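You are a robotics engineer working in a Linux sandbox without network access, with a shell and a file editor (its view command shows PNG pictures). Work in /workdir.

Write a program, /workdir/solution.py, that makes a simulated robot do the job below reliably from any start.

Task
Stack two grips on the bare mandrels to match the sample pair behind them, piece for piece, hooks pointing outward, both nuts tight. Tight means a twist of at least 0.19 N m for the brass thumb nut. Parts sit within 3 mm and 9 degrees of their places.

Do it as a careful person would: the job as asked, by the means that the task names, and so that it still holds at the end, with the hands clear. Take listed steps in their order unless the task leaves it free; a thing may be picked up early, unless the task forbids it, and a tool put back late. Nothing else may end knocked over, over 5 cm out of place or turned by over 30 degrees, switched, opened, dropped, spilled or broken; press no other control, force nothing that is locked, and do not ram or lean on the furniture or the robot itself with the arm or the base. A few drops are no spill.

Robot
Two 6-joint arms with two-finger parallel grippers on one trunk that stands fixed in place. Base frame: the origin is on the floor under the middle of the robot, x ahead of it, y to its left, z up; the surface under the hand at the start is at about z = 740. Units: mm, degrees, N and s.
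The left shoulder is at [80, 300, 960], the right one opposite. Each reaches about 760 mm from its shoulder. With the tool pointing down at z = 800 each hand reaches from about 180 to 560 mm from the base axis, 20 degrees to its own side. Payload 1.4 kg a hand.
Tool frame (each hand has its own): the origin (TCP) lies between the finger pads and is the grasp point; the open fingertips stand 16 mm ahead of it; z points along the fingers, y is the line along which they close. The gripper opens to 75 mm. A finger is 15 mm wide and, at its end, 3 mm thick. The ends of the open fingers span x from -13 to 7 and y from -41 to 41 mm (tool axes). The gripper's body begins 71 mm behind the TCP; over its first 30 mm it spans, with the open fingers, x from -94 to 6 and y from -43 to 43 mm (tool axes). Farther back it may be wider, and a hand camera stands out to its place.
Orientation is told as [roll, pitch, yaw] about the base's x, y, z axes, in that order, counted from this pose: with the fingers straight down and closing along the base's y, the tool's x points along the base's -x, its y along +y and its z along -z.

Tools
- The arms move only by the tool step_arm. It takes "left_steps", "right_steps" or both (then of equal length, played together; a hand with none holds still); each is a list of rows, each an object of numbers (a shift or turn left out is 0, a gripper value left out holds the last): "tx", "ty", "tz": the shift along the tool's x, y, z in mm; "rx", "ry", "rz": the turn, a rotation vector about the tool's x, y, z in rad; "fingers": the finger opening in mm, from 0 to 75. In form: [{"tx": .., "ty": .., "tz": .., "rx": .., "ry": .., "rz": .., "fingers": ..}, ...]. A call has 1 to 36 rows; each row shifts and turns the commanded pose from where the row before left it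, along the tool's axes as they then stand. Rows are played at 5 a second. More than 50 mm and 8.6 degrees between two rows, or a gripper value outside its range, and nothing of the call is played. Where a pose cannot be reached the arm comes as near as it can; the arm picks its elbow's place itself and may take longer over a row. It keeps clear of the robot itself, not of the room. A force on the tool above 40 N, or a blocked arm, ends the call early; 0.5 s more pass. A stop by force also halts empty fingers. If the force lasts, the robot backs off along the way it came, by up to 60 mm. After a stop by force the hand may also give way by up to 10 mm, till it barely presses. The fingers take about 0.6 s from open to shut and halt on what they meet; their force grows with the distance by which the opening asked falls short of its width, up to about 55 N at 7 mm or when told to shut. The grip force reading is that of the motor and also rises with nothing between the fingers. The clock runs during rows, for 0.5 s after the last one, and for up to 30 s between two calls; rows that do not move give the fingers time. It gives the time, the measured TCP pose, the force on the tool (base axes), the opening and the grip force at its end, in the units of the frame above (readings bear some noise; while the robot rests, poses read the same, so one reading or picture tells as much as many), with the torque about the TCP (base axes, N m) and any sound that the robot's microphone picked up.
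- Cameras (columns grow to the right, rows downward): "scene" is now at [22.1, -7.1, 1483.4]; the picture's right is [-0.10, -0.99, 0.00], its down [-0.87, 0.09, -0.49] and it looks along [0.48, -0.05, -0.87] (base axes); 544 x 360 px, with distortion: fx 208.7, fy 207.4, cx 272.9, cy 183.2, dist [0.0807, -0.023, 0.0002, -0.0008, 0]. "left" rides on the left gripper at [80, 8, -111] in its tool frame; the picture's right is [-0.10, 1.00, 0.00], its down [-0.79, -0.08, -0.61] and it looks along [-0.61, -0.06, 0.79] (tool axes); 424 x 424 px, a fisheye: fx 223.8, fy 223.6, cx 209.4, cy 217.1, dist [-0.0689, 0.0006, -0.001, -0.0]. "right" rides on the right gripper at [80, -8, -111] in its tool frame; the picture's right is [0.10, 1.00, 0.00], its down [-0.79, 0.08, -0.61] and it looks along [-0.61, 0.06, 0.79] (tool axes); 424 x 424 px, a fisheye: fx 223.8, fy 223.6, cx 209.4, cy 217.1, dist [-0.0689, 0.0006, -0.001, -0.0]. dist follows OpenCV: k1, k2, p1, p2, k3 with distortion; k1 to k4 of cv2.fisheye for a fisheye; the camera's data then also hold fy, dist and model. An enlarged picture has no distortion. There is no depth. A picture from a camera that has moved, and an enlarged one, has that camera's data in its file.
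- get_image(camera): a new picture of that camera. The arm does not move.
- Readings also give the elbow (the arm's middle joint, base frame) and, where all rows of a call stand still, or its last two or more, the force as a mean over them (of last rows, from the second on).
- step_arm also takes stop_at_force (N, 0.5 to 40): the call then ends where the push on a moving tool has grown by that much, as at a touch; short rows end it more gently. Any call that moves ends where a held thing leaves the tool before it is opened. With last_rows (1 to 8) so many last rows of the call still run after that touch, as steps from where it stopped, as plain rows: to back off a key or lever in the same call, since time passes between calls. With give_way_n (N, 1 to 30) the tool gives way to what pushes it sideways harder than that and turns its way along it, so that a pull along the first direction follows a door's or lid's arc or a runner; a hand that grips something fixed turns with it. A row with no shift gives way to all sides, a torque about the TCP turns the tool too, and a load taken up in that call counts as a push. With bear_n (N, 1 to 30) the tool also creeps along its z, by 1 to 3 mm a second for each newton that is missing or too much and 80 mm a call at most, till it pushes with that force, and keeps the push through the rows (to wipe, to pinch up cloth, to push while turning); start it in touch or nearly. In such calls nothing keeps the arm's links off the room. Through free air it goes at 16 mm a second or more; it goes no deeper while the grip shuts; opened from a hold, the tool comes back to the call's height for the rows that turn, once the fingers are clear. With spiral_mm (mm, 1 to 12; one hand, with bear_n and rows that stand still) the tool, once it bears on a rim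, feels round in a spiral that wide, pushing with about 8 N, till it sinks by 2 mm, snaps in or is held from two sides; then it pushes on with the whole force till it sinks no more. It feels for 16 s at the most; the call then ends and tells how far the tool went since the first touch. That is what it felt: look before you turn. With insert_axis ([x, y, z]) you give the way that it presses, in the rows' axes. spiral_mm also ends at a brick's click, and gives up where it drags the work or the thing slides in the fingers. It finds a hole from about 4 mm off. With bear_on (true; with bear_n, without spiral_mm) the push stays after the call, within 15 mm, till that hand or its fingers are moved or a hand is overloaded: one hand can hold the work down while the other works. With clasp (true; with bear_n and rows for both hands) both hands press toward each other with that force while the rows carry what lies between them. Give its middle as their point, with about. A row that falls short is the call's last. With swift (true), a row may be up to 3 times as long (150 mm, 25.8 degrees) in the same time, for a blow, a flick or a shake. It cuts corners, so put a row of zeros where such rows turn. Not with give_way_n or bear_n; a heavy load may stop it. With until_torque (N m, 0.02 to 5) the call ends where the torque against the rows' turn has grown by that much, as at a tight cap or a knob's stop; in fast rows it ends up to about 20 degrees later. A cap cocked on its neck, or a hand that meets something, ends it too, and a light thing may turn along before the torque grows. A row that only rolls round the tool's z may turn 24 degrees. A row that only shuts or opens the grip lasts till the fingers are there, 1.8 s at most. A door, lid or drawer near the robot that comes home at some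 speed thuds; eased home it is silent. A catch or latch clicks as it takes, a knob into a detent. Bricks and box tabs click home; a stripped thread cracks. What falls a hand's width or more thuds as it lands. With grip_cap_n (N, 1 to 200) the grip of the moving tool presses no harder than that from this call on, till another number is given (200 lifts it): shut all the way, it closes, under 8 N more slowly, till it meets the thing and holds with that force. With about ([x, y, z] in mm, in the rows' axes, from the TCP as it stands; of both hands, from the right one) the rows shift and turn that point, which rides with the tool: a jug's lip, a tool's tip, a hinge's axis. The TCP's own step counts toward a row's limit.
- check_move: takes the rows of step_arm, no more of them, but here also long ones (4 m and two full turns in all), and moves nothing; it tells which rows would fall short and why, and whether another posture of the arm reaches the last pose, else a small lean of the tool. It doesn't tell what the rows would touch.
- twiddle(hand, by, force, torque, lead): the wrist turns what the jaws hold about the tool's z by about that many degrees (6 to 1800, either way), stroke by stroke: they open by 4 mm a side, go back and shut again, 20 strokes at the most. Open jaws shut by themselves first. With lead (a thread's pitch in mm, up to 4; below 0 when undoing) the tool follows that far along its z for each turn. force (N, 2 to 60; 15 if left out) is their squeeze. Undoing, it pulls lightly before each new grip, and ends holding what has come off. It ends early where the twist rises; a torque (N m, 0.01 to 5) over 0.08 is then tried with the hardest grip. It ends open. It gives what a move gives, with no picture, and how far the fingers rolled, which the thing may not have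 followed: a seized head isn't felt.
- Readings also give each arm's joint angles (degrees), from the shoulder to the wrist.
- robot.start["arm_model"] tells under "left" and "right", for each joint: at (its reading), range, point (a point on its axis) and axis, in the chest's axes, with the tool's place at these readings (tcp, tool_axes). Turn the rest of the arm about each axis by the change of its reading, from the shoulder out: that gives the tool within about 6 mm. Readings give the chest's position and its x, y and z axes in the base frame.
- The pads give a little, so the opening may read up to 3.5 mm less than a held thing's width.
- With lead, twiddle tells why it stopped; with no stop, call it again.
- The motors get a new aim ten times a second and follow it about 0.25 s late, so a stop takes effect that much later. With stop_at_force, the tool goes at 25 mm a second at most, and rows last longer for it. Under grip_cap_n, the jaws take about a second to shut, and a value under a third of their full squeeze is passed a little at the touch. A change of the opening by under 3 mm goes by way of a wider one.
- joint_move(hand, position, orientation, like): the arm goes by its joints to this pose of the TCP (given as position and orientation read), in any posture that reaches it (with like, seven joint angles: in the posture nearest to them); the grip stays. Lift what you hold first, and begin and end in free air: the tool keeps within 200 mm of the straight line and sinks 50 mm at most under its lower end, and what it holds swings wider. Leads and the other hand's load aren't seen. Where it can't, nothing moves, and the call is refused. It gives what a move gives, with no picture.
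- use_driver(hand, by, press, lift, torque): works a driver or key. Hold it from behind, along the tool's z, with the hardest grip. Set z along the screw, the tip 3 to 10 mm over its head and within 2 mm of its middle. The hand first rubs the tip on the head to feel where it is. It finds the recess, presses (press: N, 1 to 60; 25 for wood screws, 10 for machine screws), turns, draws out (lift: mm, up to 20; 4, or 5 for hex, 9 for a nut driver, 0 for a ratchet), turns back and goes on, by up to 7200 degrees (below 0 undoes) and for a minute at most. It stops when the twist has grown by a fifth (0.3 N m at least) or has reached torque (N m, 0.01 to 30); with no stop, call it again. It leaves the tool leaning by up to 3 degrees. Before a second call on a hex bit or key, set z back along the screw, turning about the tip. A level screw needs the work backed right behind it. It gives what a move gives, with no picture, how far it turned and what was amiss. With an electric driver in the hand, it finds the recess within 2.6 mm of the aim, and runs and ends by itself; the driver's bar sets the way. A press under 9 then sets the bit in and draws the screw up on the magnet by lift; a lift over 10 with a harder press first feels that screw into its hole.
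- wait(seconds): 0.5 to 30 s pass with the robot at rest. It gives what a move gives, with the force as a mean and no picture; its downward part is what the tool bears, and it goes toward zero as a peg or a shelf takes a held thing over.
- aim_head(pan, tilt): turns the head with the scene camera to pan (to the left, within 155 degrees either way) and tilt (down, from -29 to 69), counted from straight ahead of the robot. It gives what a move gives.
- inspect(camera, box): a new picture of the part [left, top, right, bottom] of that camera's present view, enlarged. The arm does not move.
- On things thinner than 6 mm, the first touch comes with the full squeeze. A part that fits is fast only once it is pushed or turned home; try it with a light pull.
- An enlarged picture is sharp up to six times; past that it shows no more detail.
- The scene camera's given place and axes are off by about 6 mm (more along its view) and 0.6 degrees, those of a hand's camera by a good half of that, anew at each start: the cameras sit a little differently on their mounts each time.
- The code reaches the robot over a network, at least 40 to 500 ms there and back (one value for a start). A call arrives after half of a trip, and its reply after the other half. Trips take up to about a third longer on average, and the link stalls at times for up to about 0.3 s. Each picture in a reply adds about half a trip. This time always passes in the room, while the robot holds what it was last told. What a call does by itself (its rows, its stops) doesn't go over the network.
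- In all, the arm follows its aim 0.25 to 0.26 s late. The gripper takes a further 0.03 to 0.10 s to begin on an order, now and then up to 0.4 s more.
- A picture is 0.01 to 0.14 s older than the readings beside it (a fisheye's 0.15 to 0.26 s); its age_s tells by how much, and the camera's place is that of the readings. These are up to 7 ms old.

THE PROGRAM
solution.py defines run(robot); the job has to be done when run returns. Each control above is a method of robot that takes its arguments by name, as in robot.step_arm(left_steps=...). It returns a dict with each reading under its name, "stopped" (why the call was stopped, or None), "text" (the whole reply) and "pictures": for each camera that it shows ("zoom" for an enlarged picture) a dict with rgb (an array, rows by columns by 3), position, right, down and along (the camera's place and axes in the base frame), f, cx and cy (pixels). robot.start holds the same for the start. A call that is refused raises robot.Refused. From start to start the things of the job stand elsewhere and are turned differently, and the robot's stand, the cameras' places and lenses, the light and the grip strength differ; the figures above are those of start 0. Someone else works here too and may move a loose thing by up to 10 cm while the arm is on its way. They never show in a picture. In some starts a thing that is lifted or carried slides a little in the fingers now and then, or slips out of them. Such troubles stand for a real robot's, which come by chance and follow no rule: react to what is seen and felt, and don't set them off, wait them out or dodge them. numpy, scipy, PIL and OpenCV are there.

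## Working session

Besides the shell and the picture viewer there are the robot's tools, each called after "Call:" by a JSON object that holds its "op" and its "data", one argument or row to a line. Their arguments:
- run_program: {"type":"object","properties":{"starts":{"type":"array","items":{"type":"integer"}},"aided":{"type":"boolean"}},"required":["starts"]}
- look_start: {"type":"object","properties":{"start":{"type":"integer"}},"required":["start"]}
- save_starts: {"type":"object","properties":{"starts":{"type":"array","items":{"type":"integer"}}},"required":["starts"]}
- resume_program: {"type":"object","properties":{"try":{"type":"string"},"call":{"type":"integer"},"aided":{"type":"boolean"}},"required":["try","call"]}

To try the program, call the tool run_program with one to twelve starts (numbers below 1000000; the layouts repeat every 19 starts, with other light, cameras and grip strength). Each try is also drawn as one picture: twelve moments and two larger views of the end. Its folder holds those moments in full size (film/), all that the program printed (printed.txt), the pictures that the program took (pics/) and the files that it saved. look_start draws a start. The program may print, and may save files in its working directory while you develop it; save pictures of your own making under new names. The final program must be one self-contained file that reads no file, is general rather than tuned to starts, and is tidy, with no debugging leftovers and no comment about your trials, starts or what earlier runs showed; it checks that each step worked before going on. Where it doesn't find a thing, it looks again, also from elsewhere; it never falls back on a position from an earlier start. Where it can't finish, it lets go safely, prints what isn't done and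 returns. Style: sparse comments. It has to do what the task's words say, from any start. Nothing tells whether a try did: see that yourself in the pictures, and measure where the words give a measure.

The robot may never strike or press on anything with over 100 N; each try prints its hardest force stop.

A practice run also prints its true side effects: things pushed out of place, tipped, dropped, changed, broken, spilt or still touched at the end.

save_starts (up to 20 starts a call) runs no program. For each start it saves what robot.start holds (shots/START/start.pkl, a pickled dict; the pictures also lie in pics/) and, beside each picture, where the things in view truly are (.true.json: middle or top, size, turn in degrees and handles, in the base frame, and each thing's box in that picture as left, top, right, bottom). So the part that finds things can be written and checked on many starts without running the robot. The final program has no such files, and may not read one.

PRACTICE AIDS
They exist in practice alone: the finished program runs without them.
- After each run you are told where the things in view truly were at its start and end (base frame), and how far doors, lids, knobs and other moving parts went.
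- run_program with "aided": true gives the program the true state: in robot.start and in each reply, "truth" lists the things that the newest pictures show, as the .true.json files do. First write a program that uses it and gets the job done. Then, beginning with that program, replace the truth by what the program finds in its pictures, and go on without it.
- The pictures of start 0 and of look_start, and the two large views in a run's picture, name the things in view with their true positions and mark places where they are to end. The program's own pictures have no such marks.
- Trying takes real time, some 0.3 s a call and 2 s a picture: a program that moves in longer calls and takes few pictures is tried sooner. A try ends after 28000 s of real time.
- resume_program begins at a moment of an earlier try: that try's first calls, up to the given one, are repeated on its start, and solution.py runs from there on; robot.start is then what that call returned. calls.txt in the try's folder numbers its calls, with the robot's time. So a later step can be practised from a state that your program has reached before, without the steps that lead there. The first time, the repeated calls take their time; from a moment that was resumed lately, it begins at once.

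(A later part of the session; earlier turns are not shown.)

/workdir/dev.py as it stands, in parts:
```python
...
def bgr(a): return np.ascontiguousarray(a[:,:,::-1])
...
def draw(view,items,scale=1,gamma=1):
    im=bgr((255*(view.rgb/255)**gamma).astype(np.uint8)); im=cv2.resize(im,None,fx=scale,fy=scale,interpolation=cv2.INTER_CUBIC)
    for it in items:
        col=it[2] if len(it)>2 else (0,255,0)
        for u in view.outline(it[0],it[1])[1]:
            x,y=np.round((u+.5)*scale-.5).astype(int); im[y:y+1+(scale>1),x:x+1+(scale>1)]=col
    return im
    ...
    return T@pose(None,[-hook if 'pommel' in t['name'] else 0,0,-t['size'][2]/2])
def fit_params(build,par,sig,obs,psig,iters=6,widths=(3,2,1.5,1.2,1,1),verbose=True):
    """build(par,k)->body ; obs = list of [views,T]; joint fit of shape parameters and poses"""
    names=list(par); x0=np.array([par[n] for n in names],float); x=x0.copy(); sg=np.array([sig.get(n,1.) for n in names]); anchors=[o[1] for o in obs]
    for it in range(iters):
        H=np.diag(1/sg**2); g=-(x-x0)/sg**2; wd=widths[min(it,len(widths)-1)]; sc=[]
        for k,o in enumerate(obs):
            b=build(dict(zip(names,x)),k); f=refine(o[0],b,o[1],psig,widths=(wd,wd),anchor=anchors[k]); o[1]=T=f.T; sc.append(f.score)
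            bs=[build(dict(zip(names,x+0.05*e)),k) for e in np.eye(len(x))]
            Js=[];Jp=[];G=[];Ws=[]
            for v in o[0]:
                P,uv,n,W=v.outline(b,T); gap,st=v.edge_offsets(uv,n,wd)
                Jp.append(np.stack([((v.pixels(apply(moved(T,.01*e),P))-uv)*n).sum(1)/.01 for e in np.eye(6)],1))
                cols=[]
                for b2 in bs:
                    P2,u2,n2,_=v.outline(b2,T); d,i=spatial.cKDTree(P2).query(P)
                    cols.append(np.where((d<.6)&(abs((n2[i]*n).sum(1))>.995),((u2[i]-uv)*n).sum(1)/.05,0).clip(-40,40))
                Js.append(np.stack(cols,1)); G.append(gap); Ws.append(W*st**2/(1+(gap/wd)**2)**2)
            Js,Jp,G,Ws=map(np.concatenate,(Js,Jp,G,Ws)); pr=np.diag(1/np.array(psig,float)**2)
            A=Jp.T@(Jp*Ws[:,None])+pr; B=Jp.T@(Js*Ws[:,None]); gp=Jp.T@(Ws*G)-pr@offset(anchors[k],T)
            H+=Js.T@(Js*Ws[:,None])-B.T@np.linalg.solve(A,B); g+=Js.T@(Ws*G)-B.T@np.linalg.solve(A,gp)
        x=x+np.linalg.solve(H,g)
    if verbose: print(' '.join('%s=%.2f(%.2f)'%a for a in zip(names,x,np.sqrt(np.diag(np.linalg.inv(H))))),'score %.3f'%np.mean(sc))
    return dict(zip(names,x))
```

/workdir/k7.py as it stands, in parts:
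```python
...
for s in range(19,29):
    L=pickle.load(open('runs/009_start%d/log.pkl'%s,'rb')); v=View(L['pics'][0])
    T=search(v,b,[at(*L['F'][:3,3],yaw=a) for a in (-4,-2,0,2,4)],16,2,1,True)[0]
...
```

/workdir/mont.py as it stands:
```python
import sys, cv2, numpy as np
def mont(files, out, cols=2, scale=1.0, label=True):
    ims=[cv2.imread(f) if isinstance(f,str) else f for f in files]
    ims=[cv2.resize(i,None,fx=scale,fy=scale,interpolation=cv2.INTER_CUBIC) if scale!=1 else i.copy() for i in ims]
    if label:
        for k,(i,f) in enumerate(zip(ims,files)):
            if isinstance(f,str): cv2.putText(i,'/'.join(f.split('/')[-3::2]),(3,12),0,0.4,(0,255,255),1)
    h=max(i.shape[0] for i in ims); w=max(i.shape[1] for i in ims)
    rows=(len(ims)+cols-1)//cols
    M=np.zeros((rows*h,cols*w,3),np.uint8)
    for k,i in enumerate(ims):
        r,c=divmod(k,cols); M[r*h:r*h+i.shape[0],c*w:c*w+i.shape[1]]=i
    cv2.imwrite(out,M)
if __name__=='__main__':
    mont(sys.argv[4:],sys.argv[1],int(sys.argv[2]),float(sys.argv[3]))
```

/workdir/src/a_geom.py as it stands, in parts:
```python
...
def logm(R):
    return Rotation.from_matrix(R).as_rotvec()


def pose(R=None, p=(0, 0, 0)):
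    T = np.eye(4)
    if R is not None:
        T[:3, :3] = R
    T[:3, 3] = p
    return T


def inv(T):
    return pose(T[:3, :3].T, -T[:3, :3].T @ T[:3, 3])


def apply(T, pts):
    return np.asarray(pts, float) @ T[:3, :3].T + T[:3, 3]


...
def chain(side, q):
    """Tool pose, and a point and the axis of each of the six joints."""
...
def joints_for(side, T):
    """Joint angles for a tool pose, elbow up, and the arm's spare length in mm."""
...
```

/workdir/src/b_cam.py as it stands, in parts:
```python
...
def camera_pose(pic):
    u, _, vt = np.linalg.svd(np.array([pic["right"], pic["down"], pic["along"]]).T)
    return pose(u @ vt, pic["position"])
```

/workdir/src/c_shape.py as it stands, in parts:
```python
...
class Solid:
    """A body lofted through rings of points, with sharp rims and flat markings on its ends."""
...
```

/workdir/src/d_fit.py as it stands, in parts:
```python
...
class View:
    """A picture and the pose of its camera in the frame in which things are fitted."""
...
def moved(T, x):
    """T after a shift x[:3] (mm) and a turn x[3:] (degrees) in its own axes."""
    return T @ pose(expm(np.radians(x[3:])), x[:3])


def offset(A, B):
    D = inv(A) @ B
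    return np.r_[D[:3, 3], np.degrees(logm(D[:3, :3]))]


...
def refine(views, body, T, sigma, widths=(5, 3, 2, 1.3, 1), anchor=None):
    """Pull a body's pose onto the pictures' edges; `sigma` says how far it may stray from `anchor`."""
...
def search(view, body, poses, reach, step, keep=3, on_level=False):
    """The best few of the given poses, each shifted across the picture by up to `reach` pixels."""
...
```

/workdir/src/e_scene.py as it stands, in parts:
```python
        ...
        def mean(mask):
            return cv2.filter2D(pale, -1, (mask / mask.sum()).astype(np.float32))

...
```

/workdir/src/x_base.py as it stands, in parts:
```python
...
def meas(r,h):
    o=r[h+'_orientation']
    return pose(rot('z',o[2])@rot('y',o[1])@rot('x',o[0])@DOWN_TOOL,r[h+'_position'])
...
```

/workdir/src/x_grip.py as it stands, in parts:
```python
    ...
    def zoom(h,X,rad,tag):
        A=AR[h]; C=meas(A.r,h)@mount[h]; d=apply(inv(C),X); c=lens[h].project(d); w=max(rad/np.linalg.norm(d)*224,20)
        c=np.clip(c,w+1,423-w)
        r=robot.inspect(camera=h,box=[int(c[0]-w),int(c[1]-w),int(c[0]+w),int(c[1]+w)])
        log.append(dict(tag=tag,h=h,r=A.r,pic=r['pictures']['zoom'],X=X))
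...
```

```bash
cd /workdir && cat > k9.py <<'E'
exec(open('dev.py').read())
L=pickle.load(open('runs/005_start0/log.pkl','rb')); Ct=pickle.load(open('cams005.pkl','rb'))
M=inv(meas(L[0]['r'],'right'))@camera_pose(L[0]['pic']); print(M)
def grav(q,com=(-20,0,-110)):
    T,P,A=chain('right',q)
    pts=[(P[1]+P[2])/2,(P[2]+P[3])/2,(P[3]+P[4])/2,apply(T,com)]; ms=[1.5,1.2,.5,1.0]
    tau=np.zeros(6)
    for j in range(6):
        for k,(p,m) in enumerate(zip(pts,ms)):
            if j<=k+1 or k==3: tau[j]+=A[j]@np.cross(p-P[j],[0,0,-9.81*m])/1000
    return tau
Q=[joints_for('right',meas(l['r'],'right'))[0] for l in L]
G=np.array([grav(q) for q in Q]); print(G.std(0),G.mean(0))
dirs=np.sign(np.diff(np.array([Q[0]]+Q),axis=0))
def res(x,mode):
    r=[]
    for q,g,d,c in zip(Q,G,dirs,Ct):
        dq=x[:6].copy()
        if 'g' in mode: dq+=x[12:18]*g
        if 's' in mode: dq+=x[18:24]*np.tanh(g/0.03)
        if 'd' in mode: dq+=x[24:30]*d
        if 'l' in mode: dq+=x[30:36]*np.radians(q-[0,0,90,0,90,0])
        T=chain('right',q+dq)[0]
        C=moved(T,x[6:12])@M
        if 'b' in mode: C=moved(np.eye(4),x[36:42]*[1,1,1,.1,.1,.1])@C
        r.append(np.r_[C[:3,3]-c[:3,3],3*np.degrees(logm(C[:3,:3]@c[:3,:3].T))])
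    return np.r_[np.ravel(r),x*.05]
for mode in ('','b','g','gb','gs','gd','gl','gsdlb'):
    s=optimize.least_squares(res,np.zeros(42),args=(mode,),loss='soft_l1',f_scale=.5)
    r=s.fun[:180].reshape(30,6)/[1,1,1,3,3,3]
    print(mode,'rms',r.std(0)); print(s.x.reshape(-1,6)[np.abs(s.x.reshape(-1,6)).sum(1)>0])
E
time python3 k9.py
```

```text
[[   0.1    -0.79   -0.61   79.83]
 [   1.      0.08    0.06   -7.72]
 [  -0.     -0.61    0.79 -111.25]
 [   0.      0.      0.      1.  ]]
[0.   2.96 0.24 0.23 0.11 0.  ] [ 0.    7.49  5.1   0.03 -0.03 -0.  ]
 rms [1.05 1.31 1.1  0.38 0.28 0.2 ]
[[ 0.36  0.08  0.38 -0.41  1.48  1.63]
 [-5.03  3.28 -2.09 -0.31 -0.14 -0.77]]
b rms [1.03 1.29 0.91 0.28 0.25 0.2 ]
[[ -0.02   1.08   0.87  -1.08   1.38   1.77]
 [ -4.37   3.53  -1.22  -0.34   0.06  -0.81]
 [ -0.     0.     0.     0.    -0.    -0.  ]
 [ -0.    -0.    -0.     0.     0.     0.  ]
 [  0.     0.     0.    -0.     0.    -0.  ]
 [  0.    -0.    -0.    -0.     0.     0.  ]
 [ 15.03  -2.3    1.43  -0.7  -10.16   4.52]]
g rms [0.96 1.32 1.12 0.36 0.22 0.2 ]
[[ 0.4  -0.22 -0.17 -0.13  1.5   1.6 ]
 [-4.31  3.12 -0.53 -0.32 -0.03 -0.7 ]
 [-0.    0.02  0.06  0.57  0.9  -0.87]]
gb rms [0.9  1.33 0.8  0.21 0.18 0.19]
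[[  0.05   0.37   0.21  -0.39   1.43   1.76]
 [ -2.91   3.31   1.08  -0.33   0.19  -0.68]
 [ -0.     0.06   0.06   0.7    1.53   1.38]
 [  0.     0.     0.     0.     0.     0.  ]
 [ -0.     0.    -0.     0.     0.    -0.  ]
 [ -0.     0.    -0.    -0.     0.    -0.  ]
 [ 18.66  -1.96   0.31  -0.45 -11.65   4.91]]
gs rms [0.94 1.31 1.12 0.36 0.23 0.2 ]
[[ 0.39 -0.11 -0.15 -0.1   1.48  1.59]
 [-4.32  3.12 -0.44 -0.31 -0.03 -0.7 ]
 [-0.    0.02  0.08  0.33  0.55 -0.01]
 [ 0.   -0.11 -0.15  0.07  0.05 -0.37]]
gd rms [0.9  1.2  1.   0.37 0.23 0.12]
[[ 0.42 -0.1  -0.14 -0.16  1.51  1.63]
 [-3.61  3.15 -0.39 -0.35  0.09 -0.71]
 [ 0.    0.01  0.03  0.55  1.42  0.24]
 [-0.    0.    0.   -0.   -0.   -0.  ]
 [-0.14  0.08  0.03 -0.01  0.1  -0.09]]
gl rms [0.9  1.28 0.98 0.37 0.2  0.16]
[[ 0.43 -1.47  0.97 -1.17  1.58  1.67]
 [-2.64  3.36 -0.88 -0.4   0.38 -0.8 ]
 [-0.    0.26 -0.19  1.08  2.91 -1.25]
 [-0.    0.    0.   -0.   -0.   -0.  ]
 [ 0.   -0.    0.   -0.   -0.   -0.  ]
 [-0.37 -1.63  0.37  0.73  1.31 -0.12]]
gsdlb rms [0.89 1.18 0.77 0.21 0.17 0.11]
[[ -0.05  -0.23   0.34  -1.08   1.49   1.74]
 [ -2.55   3.44   0.25  -0.41   0.38  -0.79]
 [ -0.     0.23  -0.08   0.85   3.49   0.01]
 [  0.    -0.23   0.34   0.03  -0.17   0.32]
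 [ -0.14   0.03  -0.02  -0.04   0.01  -0.11]
 [ -0.06  -1.37   0.25   0.58   0.44   0.01]
 [ 16.44  -1.42  -0.4   -0.47 -10.8    4.76]]
real	0m41.939s
user	0m51.242s
sys	0m0.249s
```

```bash
cd /workdir && python3 -c "
exec(open('dev.py').read())
L=pickle.load(open('runs/009_start19/log.pkl','rb'))
g=lambda a:bgr((255*(a/255.)**.5).astype(np.uint8))
ims=[g(f['pic']['rgb']) for f in L['fing']]
L=pickle.load(open('runs/009_start22/log.pkl','rb'))
ims+=[g(f['pic']['rgb']) for f in L['fing']]
print([(f['h'],f['r'][f['h']+'_grip_width'],f['pic']['f']) for f in L['fing']])
mont(ims,'v/a.png',4,1)
import glob
fs=sorted(glob.glob('runs/008_start0/pics/*zoom.png'))
mont([cv2.resize(g(cv2.imread(f)[:,:,::-1]),None,fx=.75,fy=.75) for f in fs],'v/b.png',4,1)
print(fs)
"; cat src/x_grip.py
```

```text
[('left', 74.9, 572.0), ('left', 19.5, 572.0), ('right', 74.8, 572.0), ('right', 20.1, 572.0)]
['runs/008_start0/pics/006_zoom.png', 'runs/008_start0/pics/007_zoom.png', 'runs/008_start0/pics/008_zoom.png', 'runs/008_start0/pics/011_zoom.png', 'runs/008_start0/pics/012_zoom.png', 'runs/008_start0/pics/013_zoom.png', 'runs/008_start0/pics/017_zoom.png', 'runs/008_start0/pics/018_zoom.png', 'runs/008_start0/pics/022_zoom.png', 'runs/008_start0/pics/023_zoom.png', 'runs/008_start0/pics/025_zoom.png']
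def run(robot):
    log=[]
    AR={h:XA(robot,h) for h in SIDES}
    lens={h:Lens(robot.start['pictures'][h]) for h in SIDES}
    mount={h:inv(meas(robot.start,h))@camera_pose(robot.start['pictures'][h]) for h in SIDES}
    L,R=AR['left'],AR['right']
    def zoom(h,X,rad,tag):
        A=AR[h]; C=meas(A.r,h)@mount[h]; d=apply(inv(C),X); c=lens[h].project(d); w=max(rad/np.linalg.norm(d)*224,20)
        c=np.clip(c,w+1,423-w)
        r=robot.inspect(camera=h,box=[int(c[0]-w),int(c[1]-w),int(c[0]+w),int(c[1]+w)])
        log.append(dict(tag=tag,h=h,r=A.r,pic=r['pictures']['zoom'],X=X))
    R.jm(pose(tool_axes(0,0),(280,-100,960)))
    L.jm(pose(tool_axes(-80,55),(280,70,880)))
    for f in (75,28):
        R.go(R.cmd,f=f,still=4); L.go(L.cmd,still=1)
        zoom('left',apply(R.cmd,[0,0,-50]),125,'side'); zoom('left',apply(R.cmd,[-10,0,-15]),50,'side')
        zoom('right',apply(R.cmd,[0,0,0]),55,'own')
    R.go(pose(tool_axes(80,0),(280,-100,960)),f=28,still=1); L.go(L.cmd,still=1)
    zoom('left',apply(R.cmd,[0,0,-50]),125,'front'); zoom('left',apply(R.cmd,[-10,0,-15]),50,'front')
    R.go(pose(tool_axes(-80,0),(280,-100,960)),f=28,still=1); L.go(L.cmd,still=1)
    zoom('left',apply(R.cmd,[0,0,-50]),125,'back'); zoom('left',apply(R.cmd,[-10,0,-15]),50,'back')
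    R.go(R.cmd,f=0,still=4);zoom('right',apply(R.cmd,[0,0,0]),55,'own0')
    pickle.dump(log,open('log.pkl','wb'))
```

View /workdir/v/a.png

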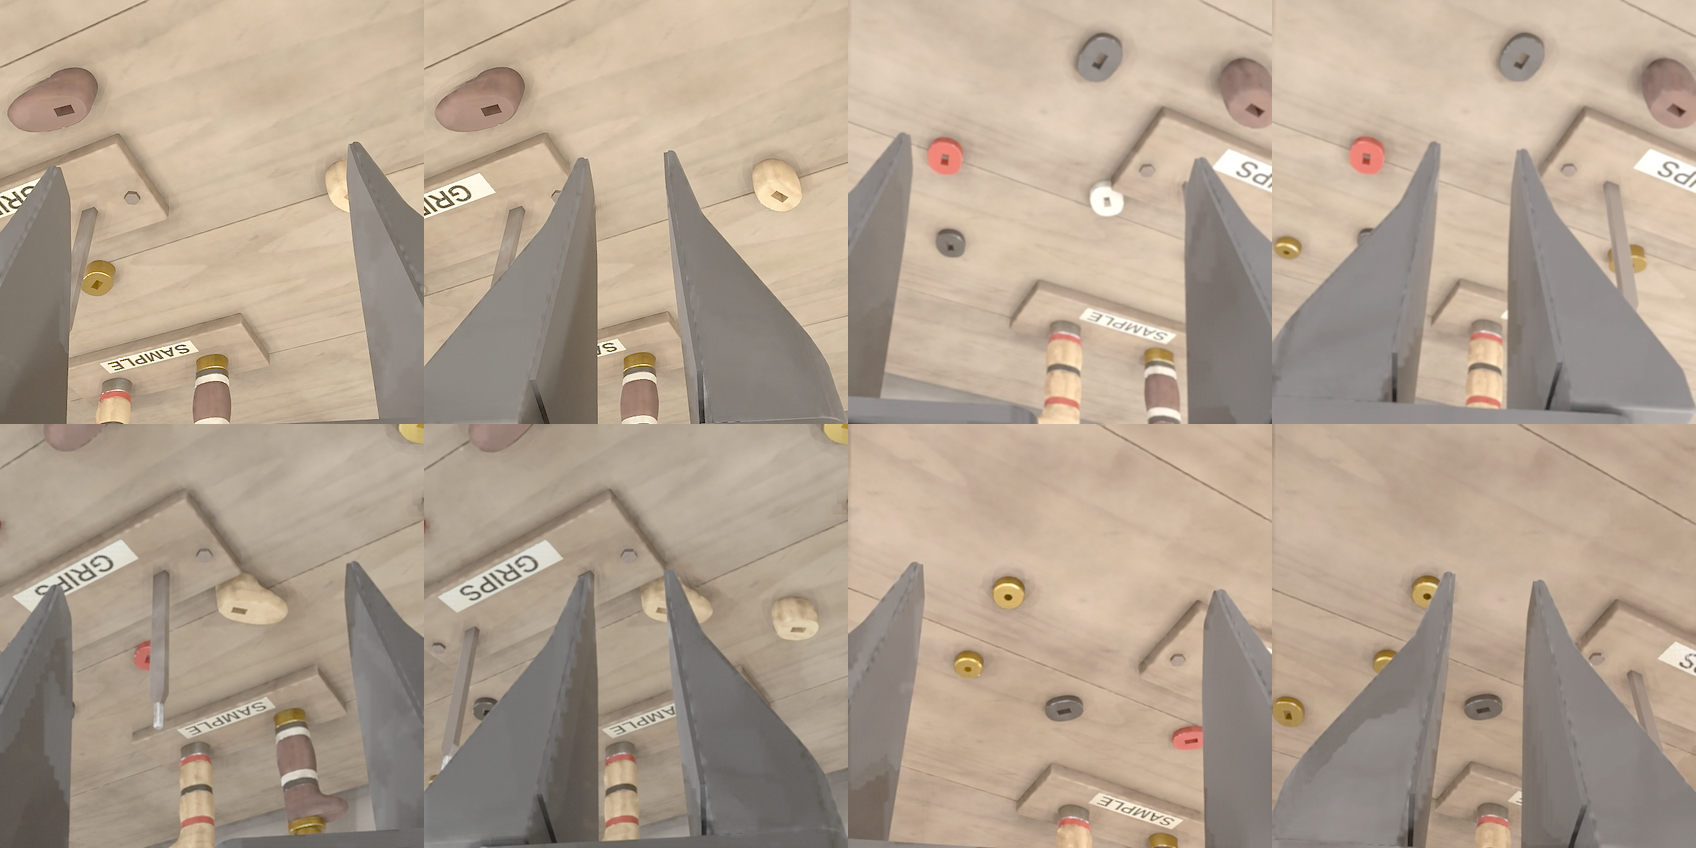

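View /workdir/v/b.png

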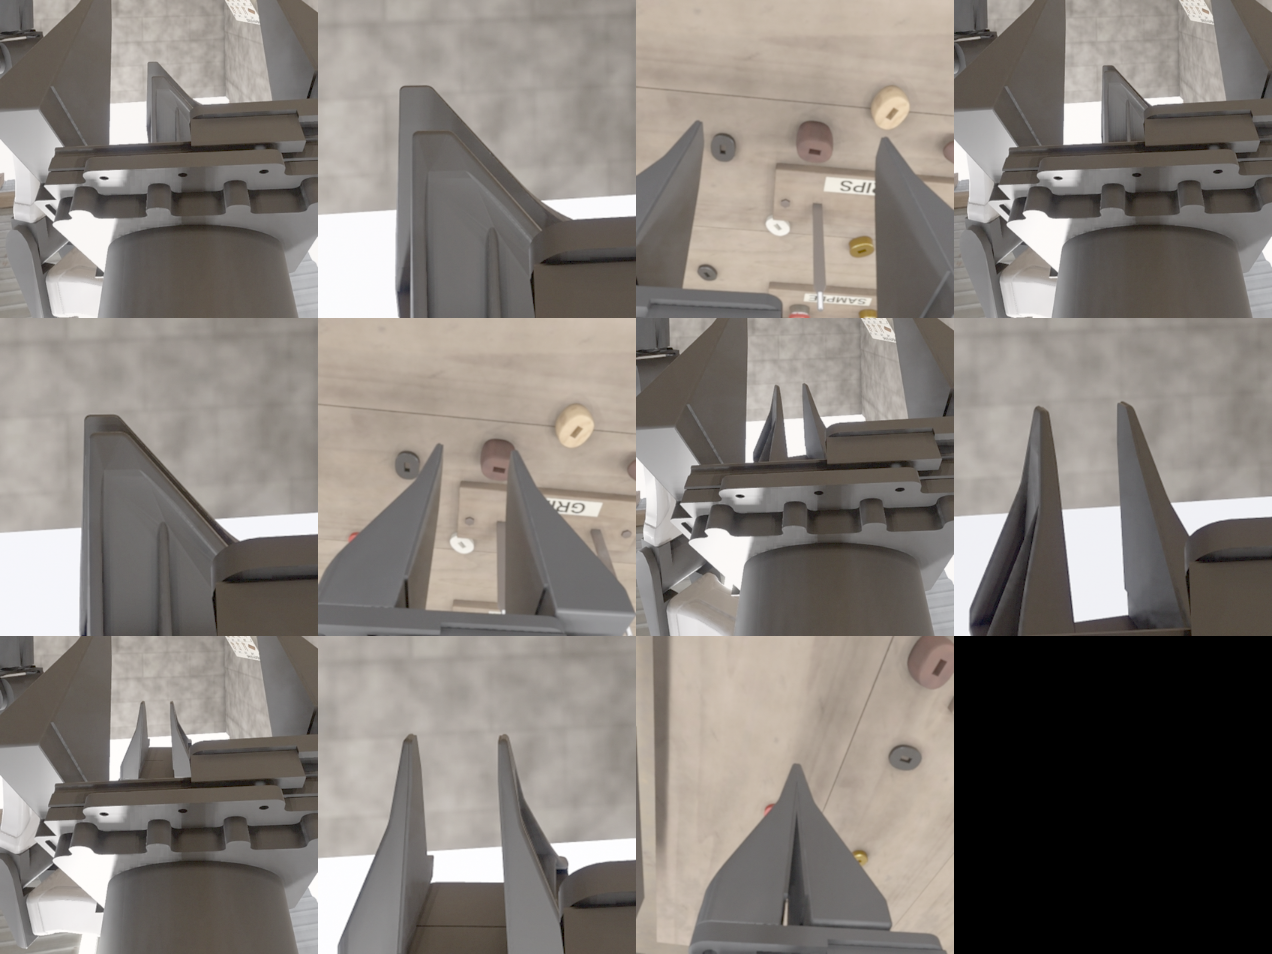

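```bash
cd /workdir && cat > k10.py <<'E'
exec(open('dev.py').read())
par=dict(tz=16,f0=5,b0=-3,i0=0.2,o0=2.4, f1=6.5,b1=-5,i1=0,o1=3.3, f2=6.5,b2=-24,i2=.5,o2=7.5, f3=6.5,b3=-46,i3=1.2,o3=17,ob2=5,ob3=12)
def finger(p,s,w):
    R=[]
    for z,k in ((-32,3),(-8,2),(14.5,1),(p['tz'],0)):
        f,b,i,o=(p[c+str(k)] for c in 'fbio'); ob=p.get('ob%d'%k,o)
        ring=np.array([[f,w/2+o,z],[b,w/2+ob,z],[b,w/2+i,z],[f,w/2+i,z]])
        R.append(ring if s>0 else (ring*[1,-1,1])[::-1])
    return Solid(R,rims=False,gap=1.0,floor=False)
obs=[];W=[]
for s in range(19,29):
    L=pickle.load(open('runs/009_start%d/log.pkl'%s,'rb'))
    for f in L['fing']:
        h=f['h']; v=View(f['pic'],inv(meas(f['r'],h))@camera_pose(f['pic'])); W.append(f['r'][h+'_grip_width']); obs.append([[v],np.eye(4)])
print(W)
class Two:
    def __init__(s,p,w): s.f=[finger(p,1,w),finger(p,-1,w)]; s.points=np.vstack([f.points for f in s.f])
    def edges(s,eye): return [np.concatenate(a) for a in zip(*[f.edges(eye) for f in s.f])]
build=lambda p,k:Two(p,75 if W[k]>70 else 20)
sg=[2,2,2,.2,.2,.2]
for k,o in enumerate(obs):
    b=build(par,k); T=search(o[0][0],b,[np.eye(4)],30,2,1)[0]
    o.append(refine(o[0],b,T,sg,widths=(8,6,5,4,3),anchor=np.eye(4)).T)
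anch=np.eye(4)
import types
src=open('dev.py').read(); src=src[src.index('def fit_params'):].replace("anchors=[o[1] for o in obs]","anchors=[np.eye(4) for o in obs]"); exec(src)
for o in obs: o[1]=o.pop()
p=fit_params(build,par,dict(dict.fromkeys(par,2.),tz=.05,b2=5,b3=8,ob2=3,ob3=5),obs,sg,iters=9,widths=(6,5,4,3,2,1.5,1.2,1))
X=np.array([offset(np.eye(4),o[1]) for o in obs]); print(X[::2]); print('diff',(X[::2]-X[1::2]).mean(0),(X[::2]-X[1::2]).std(0)); print(X.mean(0),X.std(0))
pickle.dump(p,open('fing.pkl','wb'))
mont([draw(obs[k][0][0],[(build(p,k),obs[k][1])],scale=1.9,gamma=.5) for k in (0,1,14,15)],'v/a.png',2)
E
time python3 k10.py
```

```text
[75.1, 19.4, 75.2, 19.9, 75.0, 20.5, 75.1, 19.7, 75.0, 19.9, 75.2, 20.1, 74.9, 19.5, 74.8, 20.1, 74.8, 20.3, 75.0, 20.4, 75.2, 19.8, 75.0, 20.4, 75.0, 19.9, 74.8, 20.0, 75.1, 20.2, 75.1, 19.6, 74.9, 20.3, 74.9, 19.6, 75.3, 20.2, 74.9, 20.2]
tz=16.01(0.05) f0=5.13(0.43) b0=-3.05(0.66) i0=-0.12(0.03) o0=3.00(0.08) f1=7.14(0.30) b1=-6.87(0.35) i1=-0.18(0.03) o1=2.55(0.04) f2=5.23(0.31) b2=-26.36(0.34) i2=0.46(0.03) o2=7.57(0.07) f3=6.19(0.39) b3=-48.68(0.39) i3=2.17(0.04) o3=16.59(0.22) ob2=5.00(3.00) ob3=12.00(5.00) score 0.637
[[-3.48 -2.31 -0.74 -0.24 -0.04  0.26]
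 [-2.21 -2.92  2.84  0.17 -0.06 -0.14]
 [-2.63  2.66 -4.99  0.02 -0.01 -0.01]
 [-0.08  1.49  0.   -0.03 -0.11  0.03]
 [ 1.93  1.72  0.13 -0.19  0.05  0.22]
 [ 1.04 -2.3  -7.71 -0.03 -0.12  0.05]
 [-2.23 -3.49  1.74 -0.17  0.04  0.18]
 [-0.91  2.58 -1.37 -0.13 -0.06  0.12]
 [ 2.94 -3.68 -2.95  0.03 -0.01  0.06]
 [ 1.16  1.03  0.35 -0.03 -0.04  0.02]
 [ 1.79 -3.39  0.63 -0.08 -0.04  0.13]
 [-5.33 -0.59  0.5  -0.12 -0.05  0.12]
 [-3.22  0.41 -0.8   0.17 -0.06 -0.26]
 [-0.26  1.82  7.28 -0.08 -0.02  0.11]
 [-0.81  0.91  0.61  0.09 -0.   -0.1 ]
 [ 1.98 -1.28 -0.94  0.12  0.01 -0.12]
 [ 5.2   0.9   3.13 -0.06 -0.01  0.04]
 [-4.46  3.35  1.34 -0.07  0.02  0.11]
 [ 2.02  6.08 -2.95  0.13 -0.1  -0.21]
 [-0.96  1.16 -2.98 -0.04 -0.04  0.03]]
diff [-0.69 -0.06  2.03 -0.02 -0.07 -0.01] [1.62 0.78 2.96 0.1  0.05 0.11]
[-0.08  0.24 -1.36 -0.02  0.    0.04] [3.21 2.61 3.59 0.14 0.06 0.13]
real	0m29.426s
user	0m21.921s
sys	0m6.608s
```

View /workdir/v/a.png

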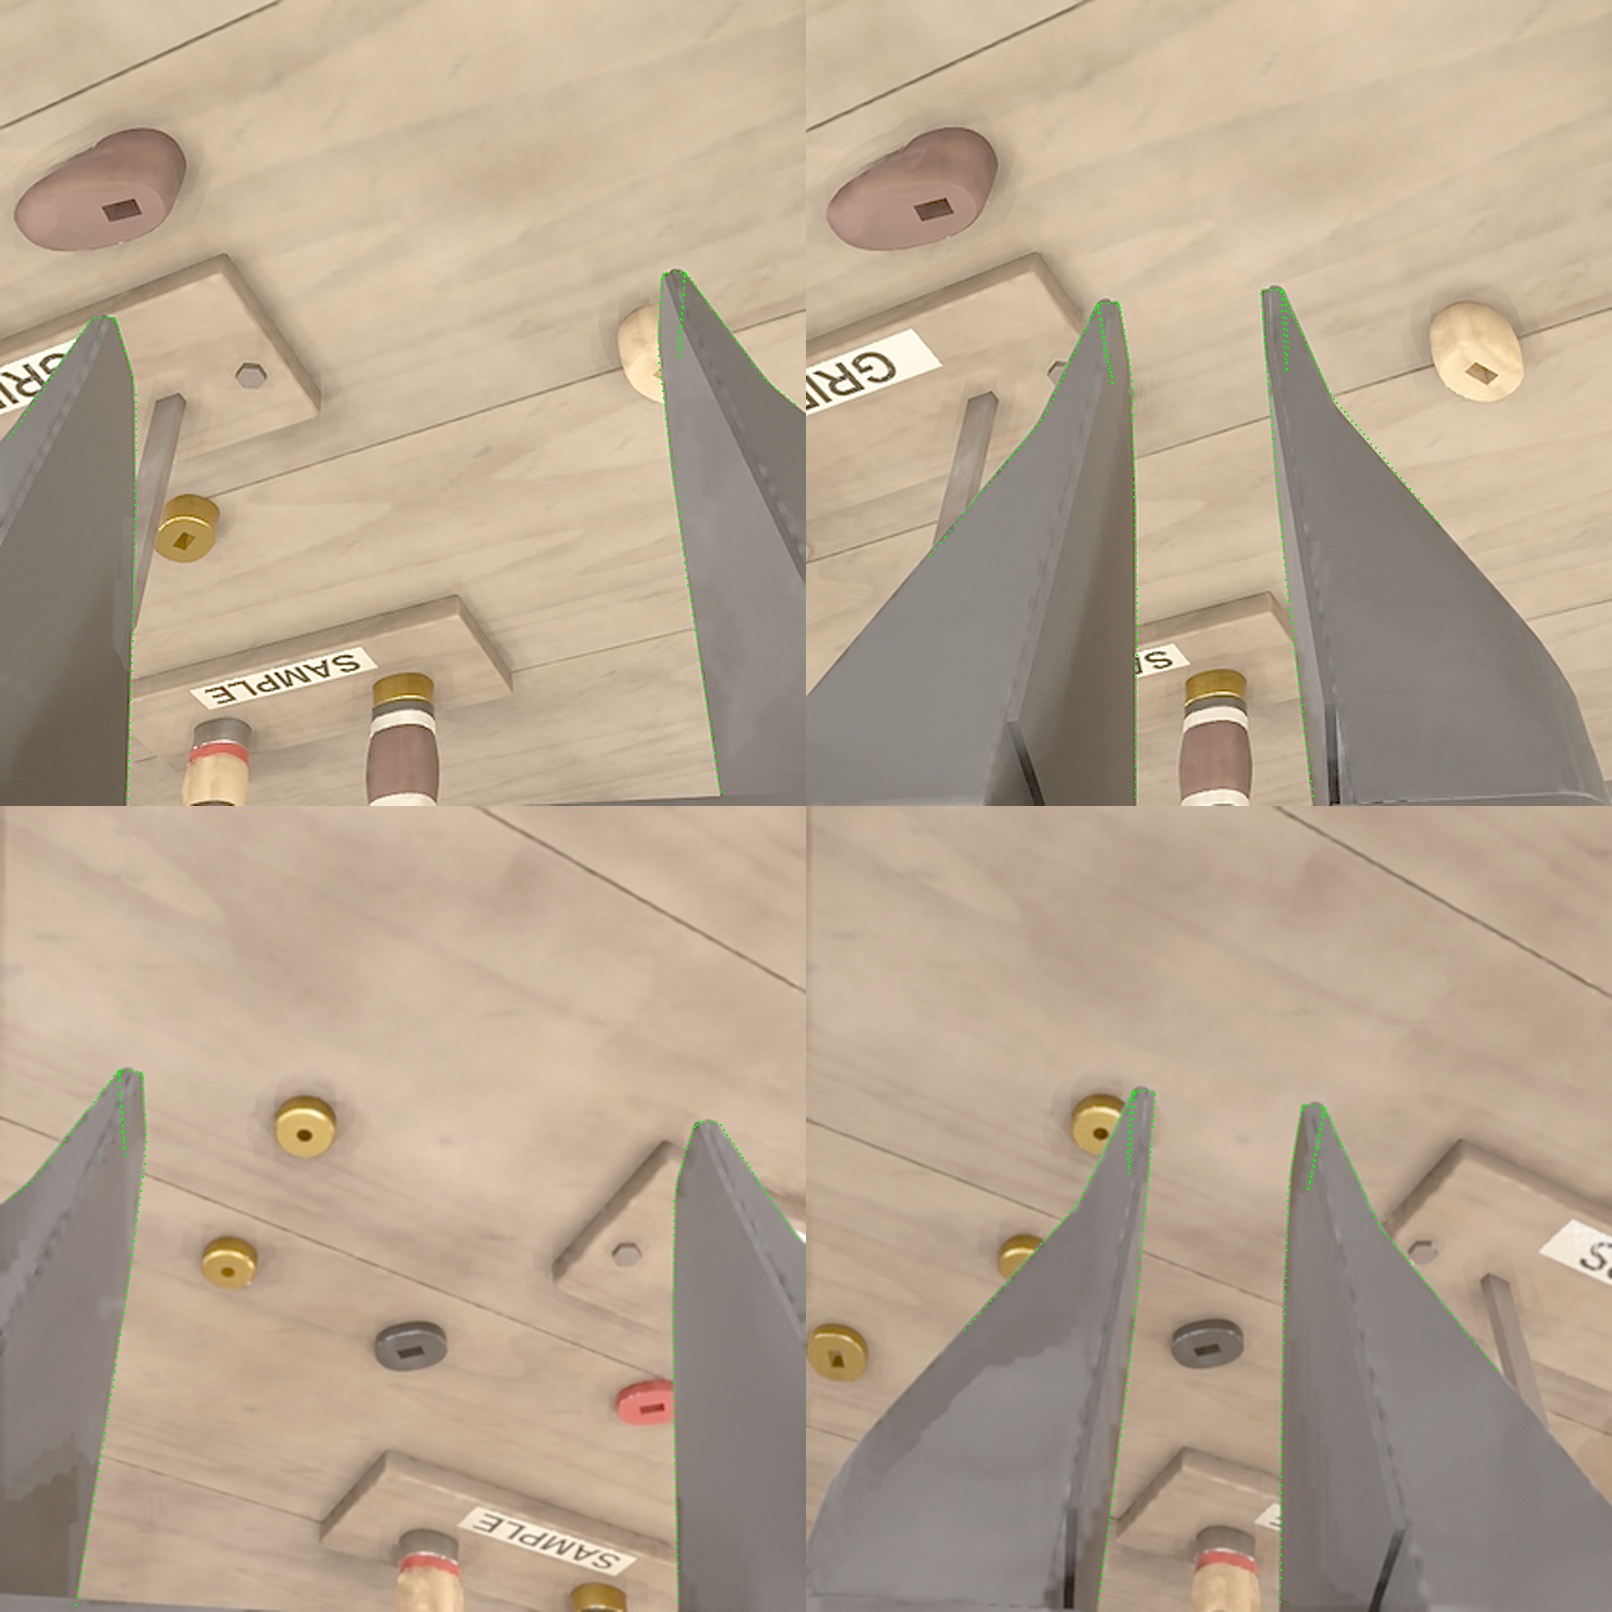

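```bash
cd /workdir && cat > k11.py <<'E'
src0=open('k10.py').read()
exec(src0[:src0.index("build=lambda")])
par=pickle.load(open('fing.pkl','rb'))
sg=[3,3,3,.3,.3,.3]
def finger(p,s,w):
    R=[]
    for z,k in ((-32,3),(-8,2),(14.5,1),(p['tz'],0)):
        f,b,i,o=(p[c+str(k)] for c in 'fbio'); ob=o if k==0 else o-2 if k==1 else p['ob%d'%k]
        ring=np.array([[f,w/2+o,z],[b,w/2+max(ob,i+.3),z],[b,w/2+i,z],[f,w/2+i,z]])
        R.append(ring if s>0 else (ring*[1,-1,1])[::-1])
    return Solid(R,rims=False,gap=1.0,floor=False)
par.update(o0=2.3,f0=5.5,f1=6.5,o1=2.9)
build=lambda p,k:Two(p,75 if W[k]>70 else W[k])
for k,o in enumerate(obs):
    b=build(par,k); best=[]
    for d in (-8,-4,0,4,8):
        T=search(o[0][0],b,[pose(None,d*np.array([-.55,0,.83]))],30,1,1)[0]
        best.append(refine(o[0],b,T,sg,widths=(3,3,2,1.5,1),anchor=np.eye(4)))
    f=max(best,key=lambda f:f.score); o[1]=f.T
    print(k,W[k],'%.2f'%f.score,offset(np.eye(4),f.T),np.sqrt(np.diag(np.linalg.inv(f.info+np.diag(1/np.array(sg)**2))))[:3],[round(float(g.T[2,3]),1) for g in best])
src=open('dev.py').read(); src=src[src.index('def fit_params'):].replace("anchors=[o[1] for o in obs]","anchors=[np.eye(4) for o in obs]"); exec(src)
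p=fit_params(build,par,dict(dict.fromkeys(par,2.),tz=.05,b2=5,b3=8,ob2=.1,ob3=.1),obs,sg,iters=5,widths=(2,1.5,1.2,1))
X=np.array([offset(np.eye(4),o[1]) for o in obs]); print('diff',(X[::2]-X[1::2]).mean(0),(X[::2]-X[1::2]).std(0)); print(X[::2].mean(0),X[::2].std(0))
pickle.dump((p,[o[1] for o in obs]),open('fing2.pkl','wb'))
E
time python3 k11.py
```

```text
[75.1, 19.4, 75.2, 19.9, 75.0, 20.5, 75.1, 19.7, 75.0, 19.9, 75.2, 20.1, 74.9, 19.5, 74.8, 20.1, 74.8, 20.3, 75.0, 20.4, 75.2, 19.8, 75.0, 20.4, 75.0, 19.9, 74.8, 20.0, 75.1, 20.2, 75.1, 19.6, 74.9, 20.3, 74.9, 19.6, 75.3, 20.2, 74.9, 20.2]
0 75.1 0.72 [-3.3  -2.31 -0.56 -0.28 -0.05  0.26] [0.1  0.11 0.18] [-5.6, -4.7, -0.6, 2.0, 2.8]
1 19.4 0.65 [-2.33 -2.03 -2.64 -0.46 -0.01  0.03] [0.24 0.05 0.49] [-2.6, -2.6, -2.6, -2.6, -2.6]
2 75.2 0.71 [-2.07 -2.92  2.95  0.18 -0.05 -0.15] [0.08 0.1  0.18] [-0.7, -0.6, 1.9, 2.9, 2.9]
3 19.9 0.61 [-1.53 -3.01  1.13  0.31 -0.07  0.02] [0.25 0.05 0.53] [1.1, 1.1, 1.1, 1.1, 1.1]
4 75.0 0.74 [-2.46  2.65 -4.93  0.02  0.04 -0.02] [0.07 0.1  0.17] [-4.9, -4.9, 0.2, 0.3, 1.8]
5 20.5 0.68 [-1.96  2.92 -6.9   0.24  0.17  0.22] [0.22 0.04 0.45] [-6.9, -6.9, -6.9, -6.9, -6.9]
6 75.1 0.76 [ 0.09  1.51  0.17 -0.01 -0.17  0.05] [0.09 0.1  0.17] [-1.9, 0.2, 0.2, 0.2, 0.2]
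7 19.7 0.69 [ 0.69  1.36 -1.62  0.13 -0.13  0.23] [0.22 0.05 0.47] [-1.6, -1.6, -1.6, -1.6, -1.6]
8 75.0 0.72 [ 6.17 -0.06 -7.3  -0.16 -0.12  0.17] [0.09 0.11 0.17] [-7.3, -1.5, 0.7, 2.7, 4.3]
9 19.9 0.65 [ 6.28 -0.03 -8.16 -0.31  0.04 -0.06] [0.21 0.05 0.47] [-8.2, -8.2, -8.2, -8.0, -1.4]
10 75.2 0.78 [ 1.23 -2.28 -7.6  -0.01 -0.16  0.07] [0.08 0.11 0.16] [-7.6, 0.4, -2.2, 0.6, 3.7]
11 20.1 0.68 [ 1.36 -2.41 -8.69  0.01 -0.03  0.1 ] [0.21 0.04 0.44] [-8.7, -8.7, -8.7, -8.7, -8.7]
12 74.9 0.65 [-2.05 -3.52  1.87 -0.19  0.11  0.17] [0.09 0.1  0.19] [-4.5, -2.5, 1.9, 1.9, 1.9]
13 19.5 0.58 [-1.29 -3.17 -1.38 -0.18  0.07  0.13] [0.29 0.06 0.61] [-1.4, -1.4, -1.4, -1.4, -1.4]
14 74.8 0.70 [-0.77  2.6  -1.25 -0.14 -0.09  0.14] [0.1  0.11 0.18] [-4.5, -3.7, -1.3, 2.7, 5.5]
15 20.1 0.61 [-1.28  2.65 -1.83 -0.06 -0.01  0.17] [0.25 0.06 0.52] [-1.8, -1.8, -1.8, -1.8, -1.8]
16 74.8 0.69 [ 3.17 -3.7  -2.82  0.05  0.06  0.04] [0.09 0.11 0.18] [-2.8, -2.8, -2.8, 3.2, 3.7]
17 20.3 0.59 [ 2.63 -3.2  -3.1   0.16  0.12  0.18] [0.26 0.06 0.54] [-3.1, -3.1, -3.1, -3.1, -3.1]
18 75.0 0.67 [ 1.35  1.07  0.55 -0.04 -0.06  0.06] [0.1  0.11 0.2 ] [-2.1, -4.8, 0.6, 0.5, 3.5]
19 20.4 0.60 [ 1.82  1.02 -1.09  0.06 -0.04  0.07] [0.24 0.06 0.51] [-1.1, -1.1, -1.1, -1.1, -1.1]
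20 75.2 0.73 [ 1.99 -3.41  0.76 -0.1  -0.    0.12] [0.09 0.11 0.17] [-1.6, -3.4, 0.8, 4.0, 6.6]
21 19.8 0.66 [ 2.53 -3.39  0.01  0.06  0.07  0.22] [0.22 0.05 0.48] [0.0, 0.0, 0.0, 0.0, 0.0]
22 75.0 0.78 [-5.19 -0.59  0.62 -0.14 -0.07  0.12] [0.08 0.1  0.17] [-5.8, -4.4, 0.6, 0.6, 9.5]
23 20.4 0.67 [-5.65 -0.72  0.44 -0.14  0.09  0.08] [0.25 0.05 0.5 ] [0.4, 0.4, 0.4, 0.4, 0.4]
24 75.0 0.76 [-3.04  0.37 -0.68  0.14 -0.04 -0.31] [0.08 0.1  0.17] [-3.7, -0.7, -0.7, 3.3, 3.2]
25 19.9 0.69 [-2.89  0.27 -1.64 -0.14  0.1  -0.57] [0.23 0.05 0.47] [-1.6, -1.6, -1.6, -1.6, -1.6]
26 74.8 0.76 [-0.11  1.86  7.4  -0.06 -0.03  0.15] [0.09 0.1  0.16] [-1.6, 0.9, 1.7, 7.4, 7.4]
27 20.0 0.63 [ 0.49  1.34  4.46 -0.   -0.13  0.18] [0.24 0.05 0.51] [4.5, 4.5, 4.5, 4.5, 4.5]
28 75.1 0.75 [-0.62  0.9   0.74  0.11  0.05 -0.1 ] [0.08 0.1  0.17] [-2.0, 0.7, 0.7, 5.9, 0.7]
29 20.2 0.68 [-1.36  0.69  0.67  0.16  0.19 -0.08] [0.23 0.04 0.47] [0.7, 0.7, 0.7, 0.7, 0.7]
30 75.1 0.74 [ 2.18 -1.27 -0.78  0.15  0.07 -0.13] [0.09 0.11 0.18] [-0.8, -0.8, 0.7, 3.0, 3.9]
31 19.6 0.70 [ 2.17 -1.24 -2.96  0.23  0.2   0.02] [0.22 0.04 0.46] [-3.0, -3.0, -3.0, -3.0, -3.0]
32 74.9 0.74 [ 9.76  3.71 -5.39 -0.26 -0.03  0.23] [0.08 0.11 0.16] [-5.4, 2.3, 3.4, 4.9, 7.2]
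33 20.3 0.71 [10.21  3.71 -7.26 -0.35  0.09  0.17] [0.17 0.04 0.39] [-7.3, -7.3, -0.0, 5.9, 5.9]
34 74.9 0.73 [-4.3   3.39  1.43 -0.06  0.04  0.16] [0.1  0.1  0.18] [-3.7, -3.0, 1.4, 1.4, 7.1]
35 19.6 0.65 [-3.35  3.34 -0.59 -0.1   0.07  0.24] [0.26 0.05 0.54] [-0.6, -0.6, -0.6, -0.6, -0.6]
36 75.3 0.76 [ 2.19  6.08 -2.86  0.16 -0.08 -0.23] [0.09 0.11 0.15] [-2.9, -2.9, -2.9, 2.3, 3.5]
37 20.2 0.66 [ 2.34  6.14 -3.97  0.16 -0.06 -0.22] [0.19 0.04 0.42] [-4.0, -4.0, -4.0, -4.0, -4.0]
38 74.9 0.79 [-0.77  1.19 -2.84 -0.03 -0.03  0.06] [0.08 0.1  0.17] [-2.8, -2.8, 2.3, 2.1, 2.1]
39 20.2 0.67 [-2.08  1.53 -1.81  0.05  0.16  0.08] [0.24 0.05 0.48] [-1.8, -1.8, -1.8, -1.8, -1.8]
tz=16.01(0.05) f0=5.58(0.41) b0=-2.56(0.56) i0=-0.21(0.04) o0=1.81(0.12) f1=7.55(0.28) b1=-6.28(0.32) i1=-0.27(0.03) o1=2.53(0.05) f2=5.78(0.29) b2=-25.81(0.32) i2=0.38(0.03) o2=7.49(0.08) f3=6.22(0.40) b3=-48.32(0.38) i3=2.12(0.05) o3=17.05(0.24) ob2=5.00(0.10) ob3=12.00(0.10) score 0.703
diff [-0.68 -0.02  2.14 -0.03 -0.17 -0.02] [0.58 0.25 1.01 0.16 0.09 0.14]
[-0.2   0.26 -1.35 -0.03 -0.08  0.04] [3.46 2.66 3.47 0.13 0.07 0.16]
real	0m42.635s
user	0m17.950s
sys	0m24.520s
```

```bash
cd /workdir && export OMP_NUM_THREADS=1 OPENBLAS_NUM_THREADS=1 && cat > k12.py <<'E'
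src0=open('k11.py').read()
exec(src0[:src0.index("par.update")].replace("print(W)",""))
par,Ts=pickle.load(open('fing2.pkl','rb'))
class KV(View):
    def outline(s,body,T,border=3.): return View.outline(s,body[s.key],T,border)
o2=[]
for k in range(0,40,2):
    vs=[obs[k][0][0],obs[k+1][0][0]]
    for j,v in enumerate(vs): v.__class__=KV; v.key=j
    o2.append([vs,Ts[k]])
par.update(f1=6.5,f2=6.5,f3=6.5,f0=5.5)
for c in ('i0','i1','i2','i3','o0','o1','o2','o3'): par[c]+=.25
src=open('dev.py').read(); src=src[src.index('def fit_params'):].replace("anchors=[o[1] for o in obs]","anchors=[np.eye(4) for o in obs]"); exec(src)
build=lambda p,k:[Two(p,75),Two(p,20)]
p=fit_params(build,par,dict(dict.fromkeys(par,2.),tz=.01,f1=.01,f2=.01,f3=.01,b2=5,b3=8,ob2=.1,ob3=.1),o2,sg,iters=7,widths=(3,2,2,1.5,1.2,1))
X=np.array([offset(np.eye(4),o[1]) for o in o2]); print(X.mean(0),X.std(0))
b=build(p,0)
D=np.array([offset(o[1],refine(o[0][:1],b,o[1],sg,widths=(2,1.5,1,1),anchor=np.eye(4)).T) for o in o2]); print('75 only',D.mean(0),D.std(0))
E
time python3 k12.py
```

```text
[75.1, 19.4, 75.2, 19.9, 75.0, 20.5, 75.1, 19.7, 75.0, 19.9, 75.2, 20.1, 74.9, 19.5, 74.8, 20.1, 74.8, 20.3, 75.0, 20.4, 75.2, 19.8, 75.0, 20.4, 75.0, 19.9, 74.8, 20.0, 75.1, 20.2, 75.1, 19.6, 74.9, 20.3, 74.9, 19.6, 75.3, 20.2, 74.9, 20.2]
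tz=16.02(0.01) f0=6.84(0.06) b0=-3.00(0.38) i0=-0.22(0.03) o0=3.27(0.05) f1=6.50(0.01) b1=-6.92(0.20) i1=-0.17(0.03) o1=3.25(0.03) f2=6.50(0.01) b2=-26.47(0.18) i2=0.51(0.03) o2=7.06(0.04) f3=6.50(0.01) b3=-48.57(0.28) i3=2.21(0.05) o3=16.57(0.06) ob2=5.00(0.10) ob3=12.00(0.10) score 0.550
[-0.34  0.27 -1.62 -0.02  0.04  0.06] [3.46 2.65 3.45 0.23 0.11 0.26]
75 only [ 0.06 -0.01  0.15 -0.01 -0.05 -0.01] [0.16 0.14 0.21 0.18 0.07 0.19]
real	0m20.381s
user	0m15.904s
sys	0m3.510s
```

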